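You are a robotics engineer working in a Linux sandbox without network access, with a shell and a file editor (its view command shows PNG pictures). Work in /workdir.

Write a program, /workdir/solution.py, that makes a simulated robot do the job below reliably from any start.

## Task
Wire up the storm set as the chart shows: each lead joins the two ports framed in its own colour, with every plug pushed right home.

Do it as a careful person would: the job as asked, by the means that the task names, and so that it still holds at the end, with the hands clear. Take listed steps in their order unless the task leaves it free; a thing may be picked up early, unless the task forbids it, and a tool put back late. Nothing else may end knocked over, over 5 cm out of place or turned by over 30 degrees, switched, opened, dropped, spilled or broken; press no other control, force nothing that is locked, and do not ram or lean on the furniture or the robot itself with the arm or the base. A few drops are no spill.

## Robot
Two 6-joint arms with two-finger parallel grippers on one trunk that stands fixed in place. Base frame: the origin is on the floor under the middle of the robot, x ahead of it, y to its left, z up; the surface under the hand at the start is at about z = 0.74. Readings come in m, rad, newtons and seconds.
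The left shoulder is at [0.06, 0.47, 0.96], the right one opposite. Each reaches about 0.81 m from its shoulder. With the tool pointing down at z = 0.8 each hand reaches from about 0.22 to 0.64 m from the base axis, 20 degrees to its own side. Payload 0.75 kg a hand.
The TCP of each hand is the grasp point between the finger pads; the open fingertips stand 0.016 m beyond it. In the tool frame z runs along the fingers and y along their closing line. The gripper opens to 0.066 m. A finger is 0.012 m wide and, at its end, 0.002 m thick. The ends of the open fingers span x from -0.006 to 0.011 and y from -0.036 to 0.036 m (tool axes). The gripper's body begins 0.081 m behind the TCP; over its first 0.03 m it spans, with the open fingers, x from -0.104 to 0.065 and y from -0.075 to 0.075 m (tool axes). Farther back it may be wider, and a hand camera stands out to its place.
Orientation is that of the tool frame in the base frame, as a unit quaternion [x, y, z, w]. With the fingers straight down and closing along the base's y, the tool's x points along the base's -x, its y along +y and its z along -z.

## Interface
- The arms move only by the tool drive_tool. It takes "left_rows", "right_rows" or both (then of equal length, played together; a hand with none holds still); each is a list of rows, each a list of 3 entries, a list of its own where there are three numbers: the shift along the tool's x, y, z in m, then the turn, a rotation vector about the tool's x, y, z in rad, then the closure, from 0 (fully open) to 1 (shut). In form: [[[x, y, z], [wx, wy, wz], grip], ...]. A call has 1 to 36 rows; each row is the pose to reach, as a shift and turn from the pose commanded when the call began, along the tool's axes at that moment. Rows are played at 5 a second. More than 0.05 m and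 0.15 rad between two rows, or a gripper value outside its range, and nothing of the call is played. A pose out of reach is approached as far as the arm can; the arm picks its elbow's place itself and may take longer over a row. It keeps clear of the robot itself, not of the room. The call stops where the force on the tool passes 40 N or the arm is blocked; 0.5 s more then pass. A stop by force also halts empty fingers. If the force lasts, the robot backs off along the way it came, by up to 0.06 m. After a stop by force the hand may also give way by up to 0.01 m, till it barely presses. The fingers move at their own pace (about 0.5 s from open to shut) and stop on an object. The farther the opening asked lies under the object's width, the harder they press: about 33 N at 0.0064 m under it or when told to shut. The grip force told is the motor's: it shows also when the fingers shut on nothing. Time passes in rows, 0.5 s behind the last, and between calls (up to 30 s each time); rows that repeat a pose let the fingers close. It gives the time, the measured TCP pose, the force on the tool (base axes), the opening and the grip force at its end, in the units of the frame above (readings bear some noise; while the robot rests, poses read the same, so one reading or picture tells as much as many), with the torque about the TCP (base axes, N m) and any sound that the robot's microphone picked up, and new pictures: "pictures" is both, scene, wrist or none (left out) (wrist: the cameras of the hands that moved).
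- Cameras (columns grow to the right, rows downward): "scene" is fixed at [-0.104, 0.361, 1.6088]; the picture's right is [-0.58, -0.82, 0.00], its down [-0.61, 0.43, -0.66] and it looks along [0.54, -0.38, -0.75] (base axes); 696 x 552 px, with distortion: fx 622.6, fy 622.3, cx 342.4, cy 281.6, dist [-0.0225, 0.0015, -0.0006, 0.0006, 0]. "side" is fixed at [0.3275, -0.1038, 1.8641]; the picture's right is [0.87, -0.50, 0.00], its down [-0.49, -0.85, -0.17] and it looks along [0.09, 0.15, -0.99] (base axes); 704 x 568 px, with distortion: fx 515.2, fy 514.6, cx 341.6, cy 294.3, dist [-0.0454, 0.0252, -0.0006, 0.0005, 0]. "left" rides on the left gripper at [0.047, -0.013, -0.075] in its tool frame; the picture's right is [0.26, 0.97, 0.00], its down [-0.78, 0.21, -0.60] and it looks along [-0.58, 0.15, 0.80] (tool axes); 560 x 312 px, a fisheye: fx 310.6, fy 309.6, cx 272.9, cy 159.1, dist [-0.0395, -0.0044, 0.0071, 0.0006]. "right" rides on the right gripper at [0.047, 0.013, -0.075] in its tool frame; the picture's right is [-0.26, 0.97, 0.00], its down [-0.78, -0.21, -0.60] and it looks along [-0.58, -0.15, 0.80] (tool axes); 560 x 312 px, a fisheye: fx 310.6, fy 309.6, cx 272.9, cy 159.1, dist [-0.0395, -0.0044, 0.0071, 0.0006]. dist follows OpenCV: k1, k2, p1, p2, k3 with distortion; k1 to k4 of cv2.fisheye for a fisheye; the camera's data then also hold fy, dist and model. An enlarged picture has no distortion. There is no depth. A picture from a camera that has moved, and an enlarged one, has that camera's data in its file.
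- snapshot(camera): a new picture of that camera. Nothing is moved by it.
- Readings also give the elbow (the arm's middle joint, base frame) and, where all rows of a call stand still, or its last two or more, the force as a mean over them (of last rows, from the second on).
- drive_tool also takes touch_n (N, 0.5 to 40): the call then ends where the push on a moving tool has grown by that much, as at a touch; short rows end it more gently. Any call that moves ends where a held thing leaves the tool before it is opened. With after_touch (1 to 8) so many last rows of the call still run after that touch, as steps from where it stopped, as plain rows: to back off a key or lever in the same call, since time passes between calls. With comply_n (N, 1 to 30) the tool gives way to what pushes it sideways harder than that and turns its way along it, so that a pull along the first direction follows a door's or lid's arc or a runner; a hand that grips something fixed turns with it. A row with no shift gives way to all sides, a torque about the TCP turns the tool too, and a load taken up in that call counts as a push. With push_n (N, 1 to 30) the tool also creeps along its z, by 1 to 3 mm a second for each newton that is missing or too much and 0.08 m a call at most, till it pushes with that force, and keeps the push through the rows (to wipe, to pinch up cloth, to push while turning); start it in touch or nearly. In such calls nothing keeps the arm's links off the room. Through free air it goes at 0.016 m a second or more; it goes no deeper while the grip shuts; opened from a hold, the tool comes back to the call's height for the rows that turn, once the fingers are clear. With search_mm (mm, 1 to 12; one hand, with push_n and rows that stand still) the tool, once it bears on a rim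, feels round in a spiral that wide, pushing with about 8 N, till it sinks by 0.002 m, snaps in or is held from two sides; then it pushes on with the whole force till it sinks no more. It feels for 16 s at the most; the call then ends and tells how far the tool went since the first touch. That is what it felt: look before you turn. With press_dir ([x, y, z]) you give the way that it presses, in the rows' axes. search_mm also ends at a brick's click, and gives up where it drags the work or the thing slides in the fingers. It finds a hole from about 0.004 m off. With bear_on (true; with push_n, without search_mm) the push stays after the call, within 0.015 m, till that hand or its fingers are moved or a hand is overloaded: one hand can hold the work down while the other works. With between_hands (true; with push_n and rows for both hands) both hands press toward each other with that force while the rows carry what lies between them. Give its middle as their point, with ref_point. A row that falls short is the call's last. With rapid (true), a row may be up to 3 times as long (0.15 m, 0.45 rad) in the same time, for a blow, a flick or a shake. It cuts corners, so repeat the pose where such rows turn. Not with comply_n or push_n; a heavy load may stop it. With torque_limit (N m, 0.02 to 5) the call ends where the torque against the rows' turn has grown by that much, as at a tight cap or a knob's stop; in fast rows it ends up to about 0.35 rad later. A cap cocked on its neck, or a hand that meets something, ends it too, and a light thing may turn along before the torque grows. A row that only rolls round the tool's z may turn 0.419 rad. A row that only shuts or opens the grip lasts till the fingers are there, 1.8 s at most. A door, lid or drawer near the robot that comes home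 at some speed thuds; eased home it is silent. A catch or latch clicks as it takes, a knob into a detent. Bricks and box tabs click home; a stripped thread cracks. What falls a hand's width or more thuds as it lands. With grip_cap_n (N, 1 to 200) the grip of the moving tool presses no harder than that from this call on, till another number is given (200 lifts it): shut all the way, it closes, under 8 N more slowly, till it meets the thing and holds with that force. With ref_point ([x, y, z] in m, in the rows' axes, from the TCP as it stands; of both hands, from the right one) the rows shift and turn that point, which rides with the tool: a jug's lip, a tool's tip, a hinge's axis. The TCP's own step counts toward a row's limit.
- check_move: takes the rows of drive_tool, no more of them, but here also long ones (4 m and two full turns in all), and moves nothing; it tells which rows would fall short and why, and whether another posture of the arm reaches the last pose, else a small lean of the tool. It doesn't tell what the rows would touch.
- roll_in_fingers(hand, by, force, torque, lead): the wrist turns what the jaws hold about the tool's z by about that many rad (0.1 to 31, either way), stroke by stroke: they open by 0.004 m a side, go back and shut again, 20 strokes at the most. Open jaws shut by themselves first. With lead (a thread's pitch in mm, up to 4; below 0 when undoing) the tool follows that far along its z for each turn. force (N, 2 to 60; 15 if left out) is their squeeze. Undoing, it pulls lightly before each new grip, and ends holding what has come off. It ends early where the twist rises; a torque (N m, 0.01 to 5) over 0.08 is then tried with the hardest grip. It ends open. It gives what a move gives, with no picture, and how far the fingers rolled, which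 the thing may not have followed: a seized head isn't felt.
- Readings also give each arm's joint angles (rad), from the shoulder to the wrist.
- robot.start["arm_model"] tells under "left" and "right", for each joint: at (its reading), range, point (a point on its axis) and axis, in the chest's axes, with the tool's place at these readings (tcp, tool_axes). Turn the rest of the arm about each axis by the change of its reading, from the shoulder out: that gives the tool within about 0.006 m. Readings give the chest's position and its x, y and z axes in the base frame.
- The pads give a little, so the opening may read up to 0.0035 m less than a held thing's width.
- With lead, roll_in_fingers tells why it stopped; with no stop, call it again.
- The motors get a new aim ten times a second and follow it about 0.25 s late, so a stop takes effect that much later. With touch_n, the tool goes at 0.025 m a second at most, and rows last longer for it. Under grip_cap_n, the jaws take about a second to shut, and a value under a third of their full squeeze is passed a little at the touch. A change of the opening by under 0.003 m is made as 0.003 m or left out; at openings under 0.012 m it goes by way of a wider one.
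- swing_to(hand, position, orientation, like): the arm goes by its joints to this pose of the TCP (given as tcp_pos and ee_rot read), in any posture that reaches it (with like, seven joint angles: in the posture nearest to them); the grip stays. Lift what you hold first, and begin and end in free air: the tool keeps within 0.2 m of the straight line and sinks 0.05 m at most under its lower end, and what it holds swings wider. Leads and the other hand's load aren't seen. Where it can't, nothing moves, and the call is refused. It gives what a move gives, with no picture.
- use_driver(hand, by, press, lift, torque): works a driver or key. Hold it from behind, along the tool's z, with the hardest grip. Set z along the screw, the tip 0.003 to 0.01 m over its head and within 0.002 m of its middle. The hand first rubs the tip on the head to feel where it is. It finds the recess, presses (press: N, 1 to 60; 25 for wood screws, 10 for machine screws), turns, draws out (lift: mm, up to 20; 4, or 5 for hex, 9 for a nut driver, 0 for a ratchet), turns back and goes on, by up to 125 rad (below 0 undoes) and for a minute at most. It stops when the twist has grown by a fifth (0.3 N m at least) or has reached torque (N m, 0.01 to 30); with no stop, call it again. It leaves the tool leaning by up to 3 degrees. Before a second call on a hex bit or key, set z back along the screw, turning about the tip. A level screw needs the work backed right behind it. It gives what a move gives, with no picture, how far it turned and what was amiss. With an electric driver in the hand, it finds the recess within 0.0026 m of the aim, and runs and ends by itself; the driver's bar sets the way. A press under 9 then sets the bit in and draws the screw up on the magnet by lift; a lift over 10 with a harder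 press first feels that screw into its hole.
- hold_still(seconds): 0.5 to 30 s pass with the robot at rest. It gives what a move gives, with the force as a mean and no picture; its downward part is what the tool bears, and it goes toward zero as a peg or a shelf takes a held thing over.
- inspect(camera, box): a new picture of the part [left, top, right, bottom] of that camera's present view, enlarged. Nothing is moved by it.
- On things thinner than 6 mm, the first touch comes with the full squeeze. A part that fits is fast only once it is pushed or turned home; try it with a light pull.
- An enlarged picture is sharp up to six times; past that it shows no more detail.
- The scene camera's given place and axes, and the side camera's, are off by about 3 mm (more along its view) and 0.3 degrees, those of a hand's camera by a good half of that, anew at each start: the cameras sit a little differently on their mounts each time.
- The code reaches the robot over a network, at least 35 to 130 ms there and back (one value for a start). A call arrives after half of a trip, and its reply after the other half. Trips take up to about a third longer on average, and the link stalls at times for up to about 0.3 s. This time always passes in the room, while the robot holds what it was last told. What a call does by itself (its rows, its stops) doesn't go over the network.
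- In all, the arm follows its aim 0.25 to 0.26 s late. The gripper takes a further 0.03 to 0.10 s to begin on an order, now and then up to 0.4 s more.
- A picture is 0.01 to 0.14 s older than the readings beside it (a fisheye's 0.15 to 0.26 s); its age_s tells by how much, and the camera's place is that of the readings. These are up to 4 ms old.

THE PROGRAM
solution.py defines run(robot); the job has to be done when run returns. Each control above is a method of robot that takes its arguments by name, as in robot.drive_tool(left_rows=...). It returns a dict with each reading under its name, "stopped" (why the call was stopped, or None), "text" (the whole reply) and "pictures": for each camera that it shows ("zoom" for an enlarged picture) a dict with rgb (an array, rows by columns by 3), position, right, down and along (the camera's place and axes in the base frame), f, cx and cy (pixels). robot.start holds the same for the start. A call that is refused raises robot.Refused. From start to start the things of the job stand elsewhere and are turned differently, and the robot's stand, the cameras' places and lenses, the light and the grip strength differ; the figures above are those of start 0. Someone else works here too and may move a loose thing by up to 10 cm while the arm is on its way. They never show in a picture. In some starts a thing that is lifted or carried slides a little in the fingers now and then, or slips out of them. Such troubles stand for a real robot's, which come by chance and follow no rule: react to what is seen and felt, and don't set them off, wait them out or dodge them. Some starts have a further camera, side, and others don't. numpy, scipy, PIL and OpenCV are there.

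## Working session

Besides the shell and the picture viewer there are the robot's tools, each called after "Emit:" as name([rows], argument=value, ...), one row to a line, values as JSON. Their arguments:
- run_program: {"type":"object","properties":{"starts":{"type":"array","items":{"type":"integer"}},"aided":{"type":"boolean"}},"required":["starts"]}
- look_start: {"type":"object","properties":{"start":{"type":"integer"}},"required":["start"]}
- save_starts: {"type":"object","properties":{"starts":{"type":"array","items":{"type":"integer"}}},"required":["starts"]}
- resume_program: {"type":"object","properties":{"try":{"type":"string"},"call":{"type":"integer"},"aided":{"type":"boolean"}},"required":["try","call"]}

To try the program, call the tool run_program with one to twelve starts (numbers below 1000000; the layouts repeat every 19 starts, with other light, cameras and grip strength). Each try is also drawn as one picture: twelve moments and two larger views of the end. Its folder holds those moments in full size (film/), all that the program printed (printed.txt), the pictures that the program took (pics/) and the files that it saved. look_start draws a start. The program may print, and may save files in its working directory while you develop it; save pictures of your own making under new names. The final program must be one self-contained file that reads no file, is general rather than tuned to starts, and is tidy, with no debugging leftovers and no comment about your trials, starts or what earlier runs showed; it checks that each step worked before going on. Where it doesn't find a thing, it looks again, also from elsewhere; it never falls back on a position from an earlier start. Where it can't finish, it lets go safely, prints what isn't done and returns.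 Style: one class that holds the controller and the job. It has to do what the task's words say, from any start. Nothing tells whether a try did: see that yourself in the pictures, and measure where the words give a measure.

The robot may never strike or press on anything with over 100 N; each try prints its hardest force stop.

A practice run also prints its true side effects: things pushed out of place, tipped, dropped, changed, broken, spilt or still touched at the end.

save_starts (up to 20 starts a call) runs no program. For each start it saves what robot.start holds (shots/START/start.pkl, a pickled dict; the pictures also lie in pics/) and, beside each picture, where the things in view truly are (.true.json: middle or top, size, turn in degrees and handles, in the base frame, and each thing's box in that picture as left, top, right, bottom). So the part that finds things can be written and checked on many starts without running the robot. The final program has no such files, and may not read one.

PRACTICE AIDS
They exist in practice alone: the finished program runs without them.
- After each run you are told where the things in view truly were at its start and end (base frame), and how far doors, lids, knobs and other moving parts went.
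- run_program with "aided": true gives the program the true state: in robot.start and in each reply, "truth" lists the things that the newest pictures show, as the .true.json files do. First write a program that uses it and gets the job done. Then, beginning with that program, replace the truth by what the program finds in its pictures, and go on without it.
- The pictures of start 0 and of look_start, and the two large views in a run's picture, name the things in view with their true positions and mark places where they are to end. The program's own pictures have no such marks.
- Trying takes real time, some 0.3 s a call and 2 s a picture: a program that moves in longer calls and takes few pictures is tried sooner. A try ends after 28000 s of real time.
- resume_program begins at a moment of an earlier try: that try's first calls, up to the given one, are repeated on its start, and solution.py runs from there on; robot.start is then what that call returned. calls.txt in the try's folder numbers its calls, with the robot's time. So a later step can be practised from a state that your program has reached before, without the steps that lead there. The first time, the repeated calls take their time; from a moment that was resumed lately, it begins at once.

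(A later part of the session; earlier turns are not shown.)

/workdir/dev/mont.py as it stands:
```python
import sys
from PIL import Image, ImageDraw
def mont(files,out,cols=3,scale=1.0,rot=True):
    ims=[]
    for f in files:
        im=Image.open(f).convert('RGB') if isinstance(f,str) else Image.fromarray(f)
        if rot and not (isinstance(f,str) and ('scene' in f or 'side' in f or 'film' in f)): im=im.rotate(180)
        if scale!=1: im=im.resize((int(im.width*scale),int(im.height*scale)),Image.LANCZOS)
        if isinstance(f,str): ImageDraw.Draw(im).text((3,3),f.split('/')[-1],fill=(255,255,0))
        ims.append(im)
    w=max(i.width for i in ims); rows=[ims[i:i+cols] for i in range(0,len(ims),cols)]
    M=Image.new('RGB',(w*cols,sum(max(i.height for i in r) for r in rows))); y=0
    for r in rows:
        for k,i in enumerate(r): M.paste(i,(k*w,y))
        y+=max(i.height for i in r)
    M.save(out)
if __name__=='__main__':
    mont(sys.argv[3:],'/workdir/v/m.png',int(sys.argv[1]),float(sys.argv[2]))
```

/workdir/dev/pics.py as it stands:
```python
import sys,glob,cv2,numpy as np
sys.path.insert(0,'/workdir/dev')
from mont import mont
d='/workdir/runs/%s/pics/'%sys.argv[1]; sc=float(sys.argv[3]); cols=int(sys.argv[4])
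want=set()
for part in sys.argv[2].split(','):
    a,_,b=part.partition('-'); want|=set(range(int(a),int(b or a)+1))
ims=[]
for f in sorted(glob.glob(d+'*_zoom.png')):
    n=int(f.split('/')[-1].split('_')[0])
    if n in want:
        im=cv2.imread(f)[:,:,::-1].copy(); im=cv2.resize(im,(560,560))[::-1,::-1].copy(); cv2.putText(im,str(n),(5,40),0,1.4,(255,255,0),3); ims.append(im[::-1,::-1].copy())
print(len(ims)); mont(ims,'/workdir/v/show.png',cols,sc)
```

Emit:
run_program(starts=[1077,1078,1080,1081,1082,1083,1084,1085,1086,1087,1094,1136])

```text
start 1077: the program ran to its end; ended at 507 s after 388 calls; force stops 0; side effects: none; picture: runs/030_start1077/film.png
truly, at the start (base frame, m): yellow lead middle [0.379, 0.212, 0.743]; yellow round plug middle [0.414, 0.356, 0.747], turned -14.0 degrees; yellow round plug middle [0.344, 0.068, 0.747], turned 166.0 degrees; red lead middle [0.305, 0.107, 0.743]; red round plug middle [0.333, 0.252, 0.747], turned -11.0 degrees; red round plug middle [0.276, -0.039, 0.747], turned 169.0 degrees; white lead middle [0.446, -0.319, 0.743]; white flat plug middle [0.448, -0.144, 0.747], turned -1.0 degrees; white round plug middle [0.444, -0.495, 0.747], turned 179.0 degrees; blue lead middle [0.409, -0.192, 0.743]; blue flat plug middle [0.414, -0.004, 0.747], turned -2.0 degrees; blue round plug middle [0.403, -0.38, 0.747], turned 178.0 degrees; green lead middle [0.29, -0.32, 0.743]; green flat plug middle [0.277, -0.117, 0.747], turned 3.0 degrees; green round plug middle [0.302, -0.523, 0.747], turned -177.0 degrees; wiring chart middle [0.744, -0.061, 0.928], turned -105.0 degrees
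truly, at the end (base frame, m): yellow lead middle [0.383, 0.252, 0.768]; yellow round plug middle [0.46, 0.315, 0.78], turned -89.0 degrees; yellow round plug middle [0.461, 0.202, 0.78], turned -90.0 degrees; red lead middle [0.381, 0.092, 0.769]; red round plug middle [0.461, 0.148, 0.78], turned -90.0 degrees; red round plug middle [0.461, 0.055, 0.78], turned -90.0 degrees; white lead middle [0.384, -0.114, 0.76]; white flat plug middle [0.46, -0.005, 0.78], turned -90.0 degrees; white round plug middle [0.461, -0.21, 0.78], turned -89.0 degrees; blue lead middle [0.387, -0.187, 0.766]; blue flat plug middle [0.46, -0.055, 0.78], turned -90.0 degrees; blue round plug middle [0.461, -0.315, 0.78], turned -90.0 degrees; green lead middle [0.4, -0.264, 0.772]; green flat plug middle [0.46, -0.105, 0.78], turned -90.0 degrees; green round plug middle [0.461, -0.425, 0.78], turned -90.0 degrees
All plugs are home.

start 1078: the program ran to its end; ended at 682 s after 486 calls; force stops 0; side effects: none; picture: runs/030_start1078/film.png
truly, at the start (base frame, m): yellow lead middle [0.421, 0.262, 0.743]; yellow round plug middle [0.443, 0.408, 0.747], turned -8.0 degrees; yellow round plug middle [0.4, 0.115, 0.747], turned 172.0 degrees; red lead middle [0.422, 0.348, 0.744]; red round plug middle [0.423, 0.496, 0.747], turned 1.0 degrees; red round plug middle [0.429, 0.2, 0.747], turned -179.0 degrees; white lead middle [0.477, -0.115, 0.743]; white flat plug middle [0.486, 0.06, 0.747], turned -3.0 degrees; white round plug middle [0.469, -0.29, 0.747], turned 177.0 degrees; blue lead middle [0.419, -0.213, 0.743]; blue flat plug middle [0.38, -0.029, 0.747], turned 12.0 degrees; blue round plug middle [0.458, -0.397, 0.747], turned -168.0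 degrees; green lead middle [0.358, -0.159, 0.743]; green flat plug middle [0.327, 0.041, 0.747], turned 9.0 degrees; green round plug middle [0.39, -0.36, 0.747], turned -171.0 degrees
truly, at the end (base frame, m): yellow lead middle [0.434, 0.35, 0.769]; yellow round plug middle [0.511, 0.415, 0.78], turned -90.0 degrees; yellow round plug middle [0.511, 0.302, 0.78], turned -90.0 degrees; red lead middle [0.43, 0.2, 0.767]; red round plug middle [0.511, 0.248, 0.78], turned -90.0 degrees; red round plug middle [0.511, 0.155, 0.78], turned -90.0 degrees; white lead middle [0.433, -0.014, 0.762]; white flat plug middle [0.51, 0.095, 0.78], turned -90.0 degrees; white round plug middle [0.511, -0.11, 0.78], turned -90.0 degrees; blue lead middle [0.437, -0.087, 0.767]; blue flat plug middle [0.51, 0.045, 0.78], turned -90.0 degrees; blue round plug middle [0.511, -0.215, 0.78], turned -90.0 degrees; green lead middle [0.449, -0.165, 0.772]; green flat plug middle [0.51, -0.005, 0.78], turned -90.0 degrees; green round plug middle [0.511, -0.325, 0.78], turned -90.0 degrees
All plugs are home.

start 1080: the program ran to its end; ended at 626 s after 483 calls; force stops 0; side effects: none; picture: runs/030_start1080/film.png
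truly, at the start (base frame, m): yellow lead middle [0.442, 0.293, 0.743]; yellow round plug middle [0.442, 0.441, 0.747], turned 0.0 degrees; yellow round plug middle [0.443, 0.145, 0.747], turned -180.0 degrees; red lead middle [0.367, 0.349, 0.743]; red round plug middle [0.374, 0.497, 0.747], turned -3.0 degrees; red round plug middle [0.359, 0.201, 0.747], turned 177.0 degrees; white lead middle [0.447, -0.161, 0.744]; white flat plug middle [0.483, 0.008, 0.747], turned -8.0 degrees; white round plug middle [0.418, -0.331, 0.747], turned 178.0 degrees; blue lead middle [0.455, -0.14, 0.743]; blue flat plug middle [0.422, 0.046, 0.747], turned 10.0 degrees; blue round plug middle [0.488, -0.325, 0.747], turned -170.0 degrees; green lead middle [0.329, -0.159, 0.743]; green flat plug middle [0.342, 0.044, 0.747], turned -4.0 degrees; green round plug middle [0.315, -0.362, 0.747], turned 176.0 degrees
truly, at the end (base frame, m): yellow lead middle [0.433, 0.353, 0.768]; yellow round plug middle [0.511, 0.415, 0.78], turned -90.0 degrees; yellow round plug middle [0.511, 0.302, 0.78], turned -90.0 degrees; red lead middle [0.43, 0.196, 0.768]; red round plug middle [0.511, 0.248, 0.78], turned -90.0 degrees; red round plug middle [0.51, 0.156, 0.78], turned -92.0 degrees; white lead middle [0.433, -0.014, 0.761]; white flat plug middle [0.511, 0.095, 0.78], turned -90.0 degrees; white round plug middle [0.511, -0.11, 0.78], turned -89.0 degrees; blue lead middle [0.437, -0.087, 0.766]; blue flat plug middle [0.511, 0.045, 0.78], turned -90.0 degrees; blue round plug middle [0.511, -0.215, 0.78], turned -90.0 degrees; green lead middle [0.45, -0.164, 0.772]; green flat plug middle [0.51, -0.005, 0.78], turned -90.0 degrees; green round plug middle [0.511, -0.325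, 0.78], turned -90.0 degrees
Setback: the yellow cord is not where it was seen
Setback: the yellow cord is not where it was seen
Setback: the yellow cord is not where it was seen
All plugs are home.

start 1081: the program ran to its end; ended at 682 s after 502 calls; force stops 0; side effects: none; picture: runs/030_start1081/film.png
truly, at the start (base frame, m): yellow lead middle [0.416, 0.139, 0.743]; yellow round plug middle [0.42, 0.287, 0.747], turned -2.0 degrees; yellow round plug middle [0.412, -0.009, 0.747], turned 178.0 degrees; red lead middle [0.356, 0.326, 0.743]; red round plug middle [0.371, 0.473, 0.747], turned -6.0 degrees; red round plug middle [0.341, 0.178, 0.747], turned 174.0 degrees; white lead middle [0.492, -0.085, 0.744]; white flat plug middle [0.497, 0.09, 0.747], turned 2.0 degrees; white round plug middle [0.47, -0.26, 0.748], turned 169.0 degrees; blue lead middle [0.486, -0.158, 0.744]; blue flat plug middle [0.465, 0.028, 0.747], turned 10.0 degrees; blue round plug middle [0.492, -0.345, 0.747], turned 180.0 degrees; green lead middle [0.335, -0.149, 0.743]; green flat plug middle [0.31, 0.053, 0.747], turned 7.0 degrees; green round plug middle [0.36, -0.35, 0.747], turned -173.0 degrees
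truly, at the end (base frame, m): yellow lead middle [0.433, 0.352, 0.769]; yellow round plug middle [0.511, 0.415, 0.78], turned -90.0 degrees; yellow round plug middle [0.511, 0.302, 0.78], turned -90.0 degrees; red lead middle [0.432, 0.193, 0.769]; red round plug middle [0.511, 0.248, 0.78], turned -90.0 degrees; red round plug middle [0.511, 0.155, 0.78], turned -90.0 degrees; white lead middle [0.431, -0.011, 0.764]; white flat plug middle [0.51, 0.095, 0.78], turned -90.0 degrees; white round plug middle [0.511, -0.11, 0.78], turned -90.0 degrees; blue lead middle [0.436, -0.086, 0.764]; blue flat plug middle [0.51, 0.045, 0.78], turned -90.0 degrees; blue round plug middle [0.511, -0.215, 0.78], turned -90.0 degrees; green lead middle [0.45, -0.164, 0.768]; green flat plug middle [0.51, -0.005, 0.78], turned -90.0 degrees; green round plug middle [0.511, -0.325, 0.78], turned -90.0 degrees
Setback: the white cord is not between the fingers
Setback: the blue cord is not between the fingers
Setback: the blue cord is not between the fingers
Setback: the white plug can't be taken where it lies
Setback: the white plug can't be taken where it lies
Setback: the blue cord is not between the fingers
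All plugs are home.

start 1082: the program ran to its end; ended at 412 s after 320 calls; force stops 0; side effects: none; picture: runs/030_start1082/film.png
truly, at the start (base frame, m): yellow lead middle [0.472, 0.056, 0.743]; yellow round plug middle [0.452, 0.203, 0.747], turned 8.0 degrees; yellow round plug middle [0.492, -0.091, 0.747], turned -172.0 degrees; red lead middle [0.353, 0.239, 0.743]; red round plug middle [0.344, 0.387, 0.747], turned 4.0 degrees; red round plug middle [0.362, 0.091, 0.747], turned -176.0 degrees; white lead middle [0.467, -0.153, 0.743]; white flat plug middle [0.451, 0.021, 0.747], turned 5.0 degrees; white round plug middle [0.484, -0.328, 0.747], turned -175.0 degrees; blue lead middle [0.399, -0.27, 0.743]; blue flat plug middle [0.376, -0.083, 0.747], turned 7.0 degrees; blue round plug middle [0.421, -0.457, 0.747], turned -173.0 degrees; green lead middle [0.332, -0.258, 0.743]; green flat plug middle [0.335, -0.055, 0.747], turned -1.0 degrees; green round plug middle [0.329, -0.461, 0.747], turned 179.0 degrees
truly, at the end (base frame, m): yellow lead middle [0.433, 0.251, 0.769]; yellow round plug middle [0.511, 0.315, 0.78], turned -90.0 degrees; yellow round plug middle [0.511, 0.202, 0.78], turned -90.0 degrees; red lead middle [0.431, 0.093, 0.768]; red round plug middle [0.511, 0.148, 0.78], turned -90.0 degrees; red round plug middle [0.511, 0.055, 0.78], turned -90.0 degrees; white lead middle [0.433, -0.113, 0.76]; white flat plug middle [0.51, -0.005, 0.779], turned -90.0 degrees; white round plug middle [0.511, -0.21, 0.78], turned -90.0 degrees; blue lead middle [0.437, -0.188, 0.766]; blue flat plug middle [0.51, -0.055, 0.78], turned -90.0 degrees; blue round plug middle [0.511, -0.315, 0.78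], turned -89.0 degrees; green lead middle [0.449, -0.264, 0.772]; green flat plug middle [0.51, -0.105, 0.78], turned -90.0 degrees; green round plug middle [0.511, -0.425, 0.78], turned -90.0 degrees
All plugs are home.

start 1083: the program ran to its end; ended at 622 s after 483 calls; force stops 0; side effects: none; picture: runs/030_start1083/film.png
truly, at the start (base frame, m): yellow lead middle [0.476, 0.256, 0.743]; yellow round plug middle [0.474, 0.404, 0.747], turned 1.0 degrees; yellow round plug middle [0.478, 0.108, 0.747], turned -179.0 degrees; red lead middle [0.326, 0.181, 0.743]; red round plug middle [0.343, 0.328, 0.747], turned -6.0 degrees; red round plug middle [0.31, 0.033, 0.747], turned 174.0 degrees; white lead middle [0.47, -0.193, 0.744]; white flat plug middle [0.428, -0.022, 0.747], turned 10.0 degrees; white round plug middle [0.497, -0.367, 0.747], turned 180.0 degrees; blue lead middle [0.467, -0.168, 0.743]; blue flat plug middle [0.494, 0.016, 0.747], turned -5.0 degrees; blue round plug middle [0.443, -0.352, 0.747], turned 178.0 degrees; green lead middle [0.356, -0.195, 0.743]; green flat plug middle [0.354, 0.007, 0.747], turned 0.0 degrees; green round plug middle [0.357, -0.399, 0.747], turned -180.0 degrees
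truly, at the end (base frame, m): yellow lead middle [0.433, 0.352, 0.769]; yellow round plug middle [0.511, 0.415, 0.78], turned -90.0 degrees; yellow round plug middle [0.511, 0.302, 0.78], turned -90.0 degrees; red lead middle [0.431, 0.193, 0.768]; red round plug middle [0.511, 0.248, 0.78], turned -90.0 degrees; red round plug middle [0.511, 0.155, 0.78], turned -90.0 degrees; white lead middle [0.432, -0.014, 0.765]; white flat plug middle [0.51, 0.095, 0.78], turned -90.0 degrees; white round plug middle [0.511, -0.11, 0.78], turned -90.0 degrees; blue lead middle [0.44, -0.089, 0.763]; blue flat plug middle [0.511, 0.045, 0.78], turned -90.0 degrees; blue round plug middle [0.511, -0.215, 0.78], turned -90.0 degrees; green lead middle [0.449, -0.164, 0.772]; green flat plug middle [0.51, -0.005, 0.78], turned -90.0 degrees; green round plug middle [0.511, -0.325, 0.78], turned -90.0 degrees
Setback: there is no room to lay the blue plug down
Setback: there is no room to lay the blue plug down
All plugs are home.

start 1084: the program ran to its end; ended at 516 s after 381 calls; force stops 0; side effects: none; picture: runs/030_start1084/film.png
truly, at the start (base frame, m): yellow lead middle [0.423, 0.192, 0.743]; yellow round plug middle [0.43, 0.34, 0.747], turned -3.0 degrees; yellow round plug middle [0.415, 0.044, 0.747], turned 177.0 degrees; red lead middle [0.296, 0.156, 0.743]; red round plug middle [0.319, 0.303, 0.747], turned -9.0 degrees; red round plug middle [0.272, 0.01, 0.747], turned 171.0 degrees; white lead middle [0.431, -0.242, 0.743]; white flat plug middle [0.433, -0.067, 0.747], turned -1.0 degrees; white round plug middle [0.429, -0.418, 0.747], turned 179.0 degrees; blue lead middle [0.378, -0.193, 0.744]; blue flat plug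 middle [0.358, -0.01, 0.747], turned 9.0 degrees; blue round plug middle [0.444, -0.353, 0.747], turned -135.0 degrees; green lead middle [0.354, -0.3, 0.744]; green flat plug middle [0.311, -0.105, 0.747], turned 17.0 degrees; green round plug middle [0.379, -0.501, 0.747], turned -170.0 degrees; wiring chart middle [0.706, -0.059, 0.928], turned -79.0 degrees
truly, at the end (base frame, m): yellow lead middle [0.383, 0.302, 0.768]; yellow round plug middle [0.461, 0.365, 0.78], turned -91.0 degrees; yellow round plug middle [0.461, 0.252, 0.78], turned -90.0 degrees; red lead middle [0.381, 0.142, 0.769]; red round plug middle [0.461, 0.198, 0.78], turned -90.0 degrees; red round plug middle [0.461, 0.105, 0.78], turned -90.0 degrees; white lead middle [0.384, -0.064, 0.758]; white flat plug middle [0.46, 0.045, 0.78], turned -90.0 degrees; white round plug middle [0.461, -0.16, 0.78], turned -90.0 degrees; blue lead middle [0.388, -0.138, 0.765]; blue flat plug middle [0.46, -0.006, 0.78], turned -89.0 degrees; blue round plug middle [0.461, -0.265, 0.78], turned -90.0 degrees; green lead middle [0.4, -0.214, 0.769]; green flat plug middle [0.46, -0.055, 0.78], turned -90.0 degrees; green round plug middle [0.461, -0.375, 0.78], turned -90.0 degrees
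All plugs are home.

start 1085: the program ran to its end; ended at 462 s after 353 calls; force stops 0; side effects: none; picture: runs/030_start1085/film.png
truly, at the start (base frame, m): yellow lead middle [0.352, 0.19, 0.743]; yellow round plug middle [0.392, 0.333, 0.747], turned -15.0 degrees; yellow round plug middle [0.313, 0.047, 0.747], turned 165.0 degrees; red lead middle [0.482, 0.334, 0.743]; red round plug middle [0.508, 0.479, 0.747], turned -10.0 degrees; red round plug middle [0.456, 0.188, 0.747], turned 170.0 degrees; white lead middle [0.469, -0.181, 0.743]; white flat plug middle [0.468, -0.005, 0.747], turned 0.0 degrees; white round plug middle [0.47, -0.356, 0.747], turned -180.0 degrees; blue lead middle [0.415, -0.273, 0.743]; blue flat plug middle [0.365, -0.093, 0.747], turned 18.0 degrees; blue round plug middle [0.457, -0.456, 0.747], turned -167.0 degrees; green lead middle [0.386, -0.222, 0.744]; green flat plug middle [0.418, -0.026, 0.747], turned -1.0 degrees; green round plug middle [0.353, -0.418, 0.747], turned 176.0 degrees
truly, at the end (base frame, m): yellow lead middle [0.433, 0.302, 0.769]; yellow round plug middle [0.511, 0.365, 0.78], turned -90.0 degrees; yellow round plug middle [0.511, 0.252, 0.78], turned -90.0 degrees; red lead middle [0.432, 0.145, 0.765]; red round plug middle [0.511, 0.198, 0.78], turned -90.0 degrees; red round plug middle [0.511, 0.105, 0.78], turned -90.0 degrees; white lead middle [0.433, -0.063, 0.76]; white flat plug middle [0.51, 0.045, 0.78], turned -90.0 degrees; white round plug middle [0.511, -0.16, 0.779], turned -90.0 degrees; blue lead middle [0.437, -0.136, 0.764]; blue flat plug middle [0.51, -0.005, 0.78], turned -90.0 degrees; blue round plug middle [0.51, -0.265, 0.78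], turned -90.0 degrees; green lead middle [0.45, -0.214, 0.769]; green flat plug middle [0.51, -0.055, 0.78], turned -90.0 degrees; green round plug middle [0.511, -0.375, 0.78], turned -90.0 degrees
All plugs are home.

start 1086: the program ran to its end; ended at 446 s after 343 calls; force stops 0; side effects: none; picture: runs/030_start1086/film.png
truly, at the start (base frame, m): yellow lead middle [0.403, 0.311, 0.743]; yellow round plug middle [0.378, 0.457, 0.747], turned 10.0 degrees; yellow round plug middle [0.428, 0.165, 0.747], turned -170.0 degrees; red lead middle [0.272, 0.296, 0.743]; red round plug middle [0.282, 0.444, 0.747], turned -4.0 degrees; red round plug middle [0.262, 0.148, 0.747], turned 176.0 degrees; white lead middle [0.423, -0.121, 0.743]; white flat plug middle [0.436, 0.054, 0.747], turned -4.0 degrees; white round plug middle [0.411, -0.296, 0.747], turned 176.0 degrees; blue lead middle [0.362, -0.088, 0.743]; blue flat plug middle [0.356, 0.1, 0.747], turned 2.0 degrees; blue round plug middle [0.367, -0.276, 0.747], turned -178.0 degrees; green lead middle [0.339, -0.206, 0.743]; green flat plug middle [0.284, -0.011, 0.747], turned 16.0 degrees; green round plug middle [0.395, -0.402, 0.747], turned -164.0 degrees
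truly, at the end (base frame, m): yellow lead middle [0.383, 0.402, 0.769]; yellow round plug middle [0.461, 0.465, 0.78], turned -90.0 degrees; yellow round plug middle [0.461, 0.352, 0.78], turned -90.0 degrees; red lead middle [0.381, 0.243, 0.768]; red round plug middle [0.461, 0.298, 0.78], turned -90.0 degrees; red round plug middle [0.461, 0.205, 0.78], turned -90.0 degrees; white lead middle [0.383, 0.037, 0.761]; white flat plug middle [0.46, 0.145, 0.78], turned -90.0 degrees; white round plug middle [0.461, -0.06, 0.78], turned -89.0 degrees; blue lead middle [0.387, -0.037, 0.766]; blue flat plug middle [0.461, 0.095, 0.78], turned -90.0 degrees; blue round plug middle [0.46, -0.165, 0.78], turned -90.0 degrees; green lead middle [0.399, -0.115, 0.772]; green flat plug middle [0.46, 0.044, 0.78], turned -89.0 degrees; green round plug middle [0.46, -0.275, 0.78], turned -90.0 degrees
All plugs are home.

start 1087: the program ran to its end; ended at 508 s after 370 calls; force stops 0; side effects: none; picture: runs/030_start1087/film.png
truly, at the start (base frame, m): yellow lead middle [0.406, 0.27, 0.743]; yellow round plug middle [0.452, 0.41, 0.747], turned -18.0 degrees; yellow round plug middle [0.36, 0.129, 0.747], turned 162.0 degrees; red lead middle [0.3, 0.219, 0.743]; red round plug middle [0.295, 0.367, 0.747], turned 2.0 degrees; red round plug middle [0.305, 0.071, 0.747], turned -178.0 degrees; white lead middle [0.445, -0.275, 0.743]; white flat plug middle [0.444, -0.099, 0.747], turned 0.0 degrees; white round plug middle [0.446, -0.45, 0.747], turned -180.0 degrees; blue lead middle [0.382, -0.095, 0.743]; blue flat plug middle [0.429, 0.087, 0.747], turned -15.0 degrees; blue round plug middle [0.335, -0.278, 0.747], turned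 165.0 degrees; green lead middle [0.306, -0.215, 0.743]; green flat plug middle [0.312, -0.012, 0.747], turned -2.0 degrees; green round plug middle [0.3, -0.418, 0.747], turned 178.0 degrees; wiring chart middle [0.695, 0.045, 0.928], turned -77.0 degrees
truly, at the end (base frame, m): yellow lead middle [0.383, 0.302, 0.769]; yellow round plug middle [0.461, 0.365, 0.78], turned -90.0 degrees; yellow round plug middle [0.461, 0.252, 0.78], turned -90.0 degrees; red lead middle [0.381, 0.143, 0.768]; red round plug middle [0.461, 0.198, 0.78], turned -90.0 degrees; red round plug middle [0.461, 0.105, 0.78], turned -90.0 degrees; white lead middle [0.383, -0.063, 0.76]; white flat plug middle [0.46, 0.045, 0.78], turned -90.0 degrees; white round plug middle [0.461, -0.16, 0.78], turned -90.0 degrees; blue lead middle [0.387, -0.137, 0.766]; blue flat plug middle [0.46, -0.005, 0.78], turned -90.0 degrees; blue round plug middle [0.461, -0.265, 0.78], turned -90.0 degrees; green lead middle [0.399, -0.214, 0.772]; green flat plug middle [0.46, -0.055, 0.78], turned -90.0 degrees; green round plug middle [0.461, -0.375, 0.78], turned -90.0 degrees
All plugs are home.

start 1094: the program ran to its end; ended at 526 s after 394 calls; force stops 0; side effects: none; picture: runs/030_start1094/film.png
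truly, at the start (base frame, m): yellow lead middle [0.384, 0.29, 0.743]; yellow round plug middle [0.437, 0.427, 0.747], turned -17.0 degrees; yellow round plug middle [0.34, 0.151, 0.747], turned 169.0 degrees; red lead middle [0.395, 0.34, 0.744]; red round plug middle [0.361, 0.484, 0.747], turned 12.0 degrees; red round plug middle [0.426, 0.195, 0.747], turned -169.0 degrees; white lead middle [0.43, -0.102, 0.743]; white flat plug middle [0.448, 0.074, 0.747], turned -7.0 degrees; white round plug middle [0.42, -0.278, 0.747], turned 177.0 degrees; blue lead middle [0.449, -0.29, 0.743]; blue flat plug middle [0.453, -0.104, 0.747], turned 2.0 degrees; blue round plug middle [0.443, -0.477, 0.747], turned 179.0 degrees; green lead middle [0.343, -0.213, 0.743]; green flat plug middle [0.356, -0.01, 0.747], turned -4.0 degrees; green round plug middle [0.329, -0.416, 0.747], turned 176.0 degrees; wiring chart middle [0.709, -0.072, 0.928], turned -106.0 degrees
truly, at the end (base frame, m): yellow lead middle [0.383, 0.302, 0.769]; yellow round plug middle [0.461, 0.365, 0.78], turned -90.0 degrees; yellow round plug middle [0.461, 0.252, 0.78], turned -90.0 degrees; red lead middle [0.381, 0.144, 0.767]; red round plug middle [0.461, 0.198, 0.78], turned -91.0 degrees; red round plug middle [0.461, 0.105, 0.78], turned -90.0 degrees; white lead middle [0.383, -0.063, 0.762]; white flat plug middle [0.46, 0.045, 0.78], turned -90.0 degrees; white round plug middle [0.461, -0.16, 0.78], turned -90.0 degrees; blue lead middle [0.395, -0.142, 0.769]; blue flat plug middle [0.46, -0.005, 0.78], turned -90.0 degrees; blue round plug middle [0.461, -0.265, 0.78], turned -90.0 degrees; green lead middle [0.4, -0.212, 0.766]; green flat plug middle [0.46, -0.055,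 0.78], turned -90.0 degrees; green round plug middle [0.461, -0.375, 0.78], turned -91.0 degrees
All plugs are home.

start 1136: the program ran to its end; ended at 578 s after 434 calls; force stops 0; side effects: none; picture: runs/030_start1136/film.png
truly, at the start (base frame, m): yellow lead middle [0.42, 0.329, 0.743]; yellow round plug middle [0.414, 0.477, 0.747], turned 3.0 degrees; yellow round plug middle [0.427, 0.181, 0.747], turned -177.0 degrees; red lead middle [0.365, 0.246, 0.743]; red round plug middle [0.318, 0.386, 0.747], turned 18.0 degrees; red round plug middle [0.411, 0.105, 0.747], turned -162.0 degrees; white lead middle [0.413, -0.138, 0.743]; white flat plug middle [0.4, 0.037, 0.747], turned 4.0 degrees; white round plug middle [0.426, -0.313, 0.747], turned -176.0 degrees; blue lead middle [0.334, -0.13, 0.743]; blue flat plug middle [0.341, 0.058, 0.747], turned -2.0 degrees; blue round plug middle [0.327, -0.318, 0.747], turned 178.0 degrees; green lead middle [0.31, -0.234, 0.743]; green flat plug middle [0.289, -0.032, 0.747], turned 6.0 degrees; green round plug middle [0.331, -0.436, 0.747], turned -174.0 degrees; wiring chart middle [0.754, -0.061, 0.928], turned -79.0 degrees
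truly, at the end (base frame, m): yellow lead middle [0.383, 0.352, 0.768]; yellow round plug middle [0.461, 0.415, 0.78], turned -90.0 degrees; yellow round plug middle [0.461, 0.302, 0.78], turned -90.0 degrees; red lead middle [0.386, 0.19, 0.761]; red round plug middle [0.461, 0.248, 0.78], turned -90.0 degrees; red round plug middle [0.461, 0.155, 0.78], turned -90.0 degrees; white lead middle [0.383, -0.014, 0.763]; white flat plug middle [0.46, 0.095, 0.78], turned -90.0 degrees; white round plug middle [0.461, -0.11, 0.78], turned -90.0 degrees; blue lead middle [0.388, -0.088, 0.763]; blue flat plug middle [0.46, 0.045, 0.78], turned -89.0 degrees; blue round plug middle [0.461, -0.215, 0.78], turned -89.0 degrees; green lead middle [0.399, -0.164, 0.771]; green flat plug middle [0.46, -0.005, 0.78], turned -90.0 degrees; green round plug middle [0.461, -0.325, 0.78], turned -90.0 degrees
All plugs are home.
```

```bash
cd /workdir; python3 dev/pics.py 030_start1083 170-480 0.22 12; cp v/show.png v/s1083.png; python3 dev/pics.py 030_start1081 130-500 0.22 12; cp v/show.png v/s1081.png
```

```text
56
67
```

View /workdir/v/s1083.png

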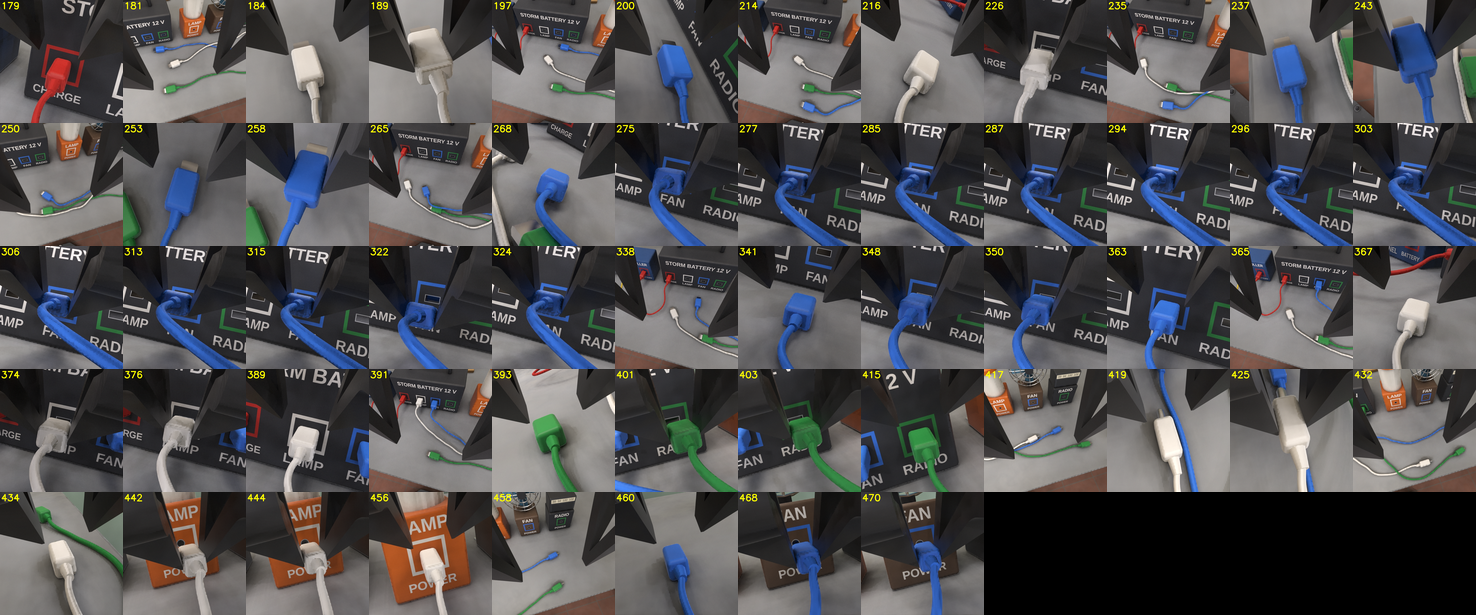

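View /workdir/v/s1081.png

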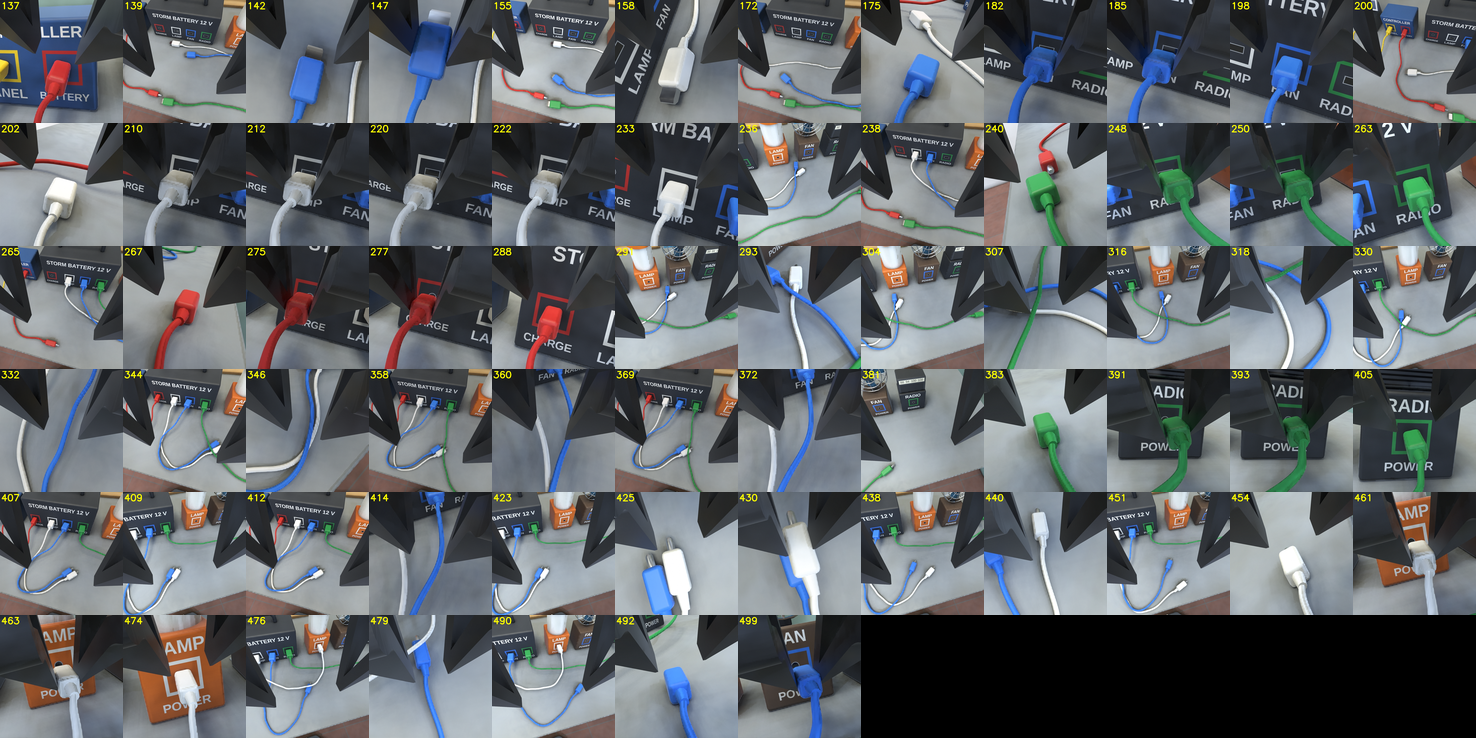

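```bash
cd /workdir; python3 dev/pics.py 030_start1080 47-480 0.18 14; cmp solution.py solution_029.py && echo unchanged; grep -n "open(\|pickle\|truth\|import " solution.py; grep -n "#" solution.py | grep -v -- "-----"
```

```text
109
unchanged
7:from functools import lru_cache
8:from itertools import product
9:from types import SimpleNamespace as Record
11:import cv2
12:import numpy as np
13:from scipy.optimize import least_squares
14:from scipy.spatial.transform import Rotation
20:# The robot (m, rad, N).
32:# The storm set (m). A plug's x axis runs to its tip, a port's into its device.
44:# The way of working (m, degrees).
```

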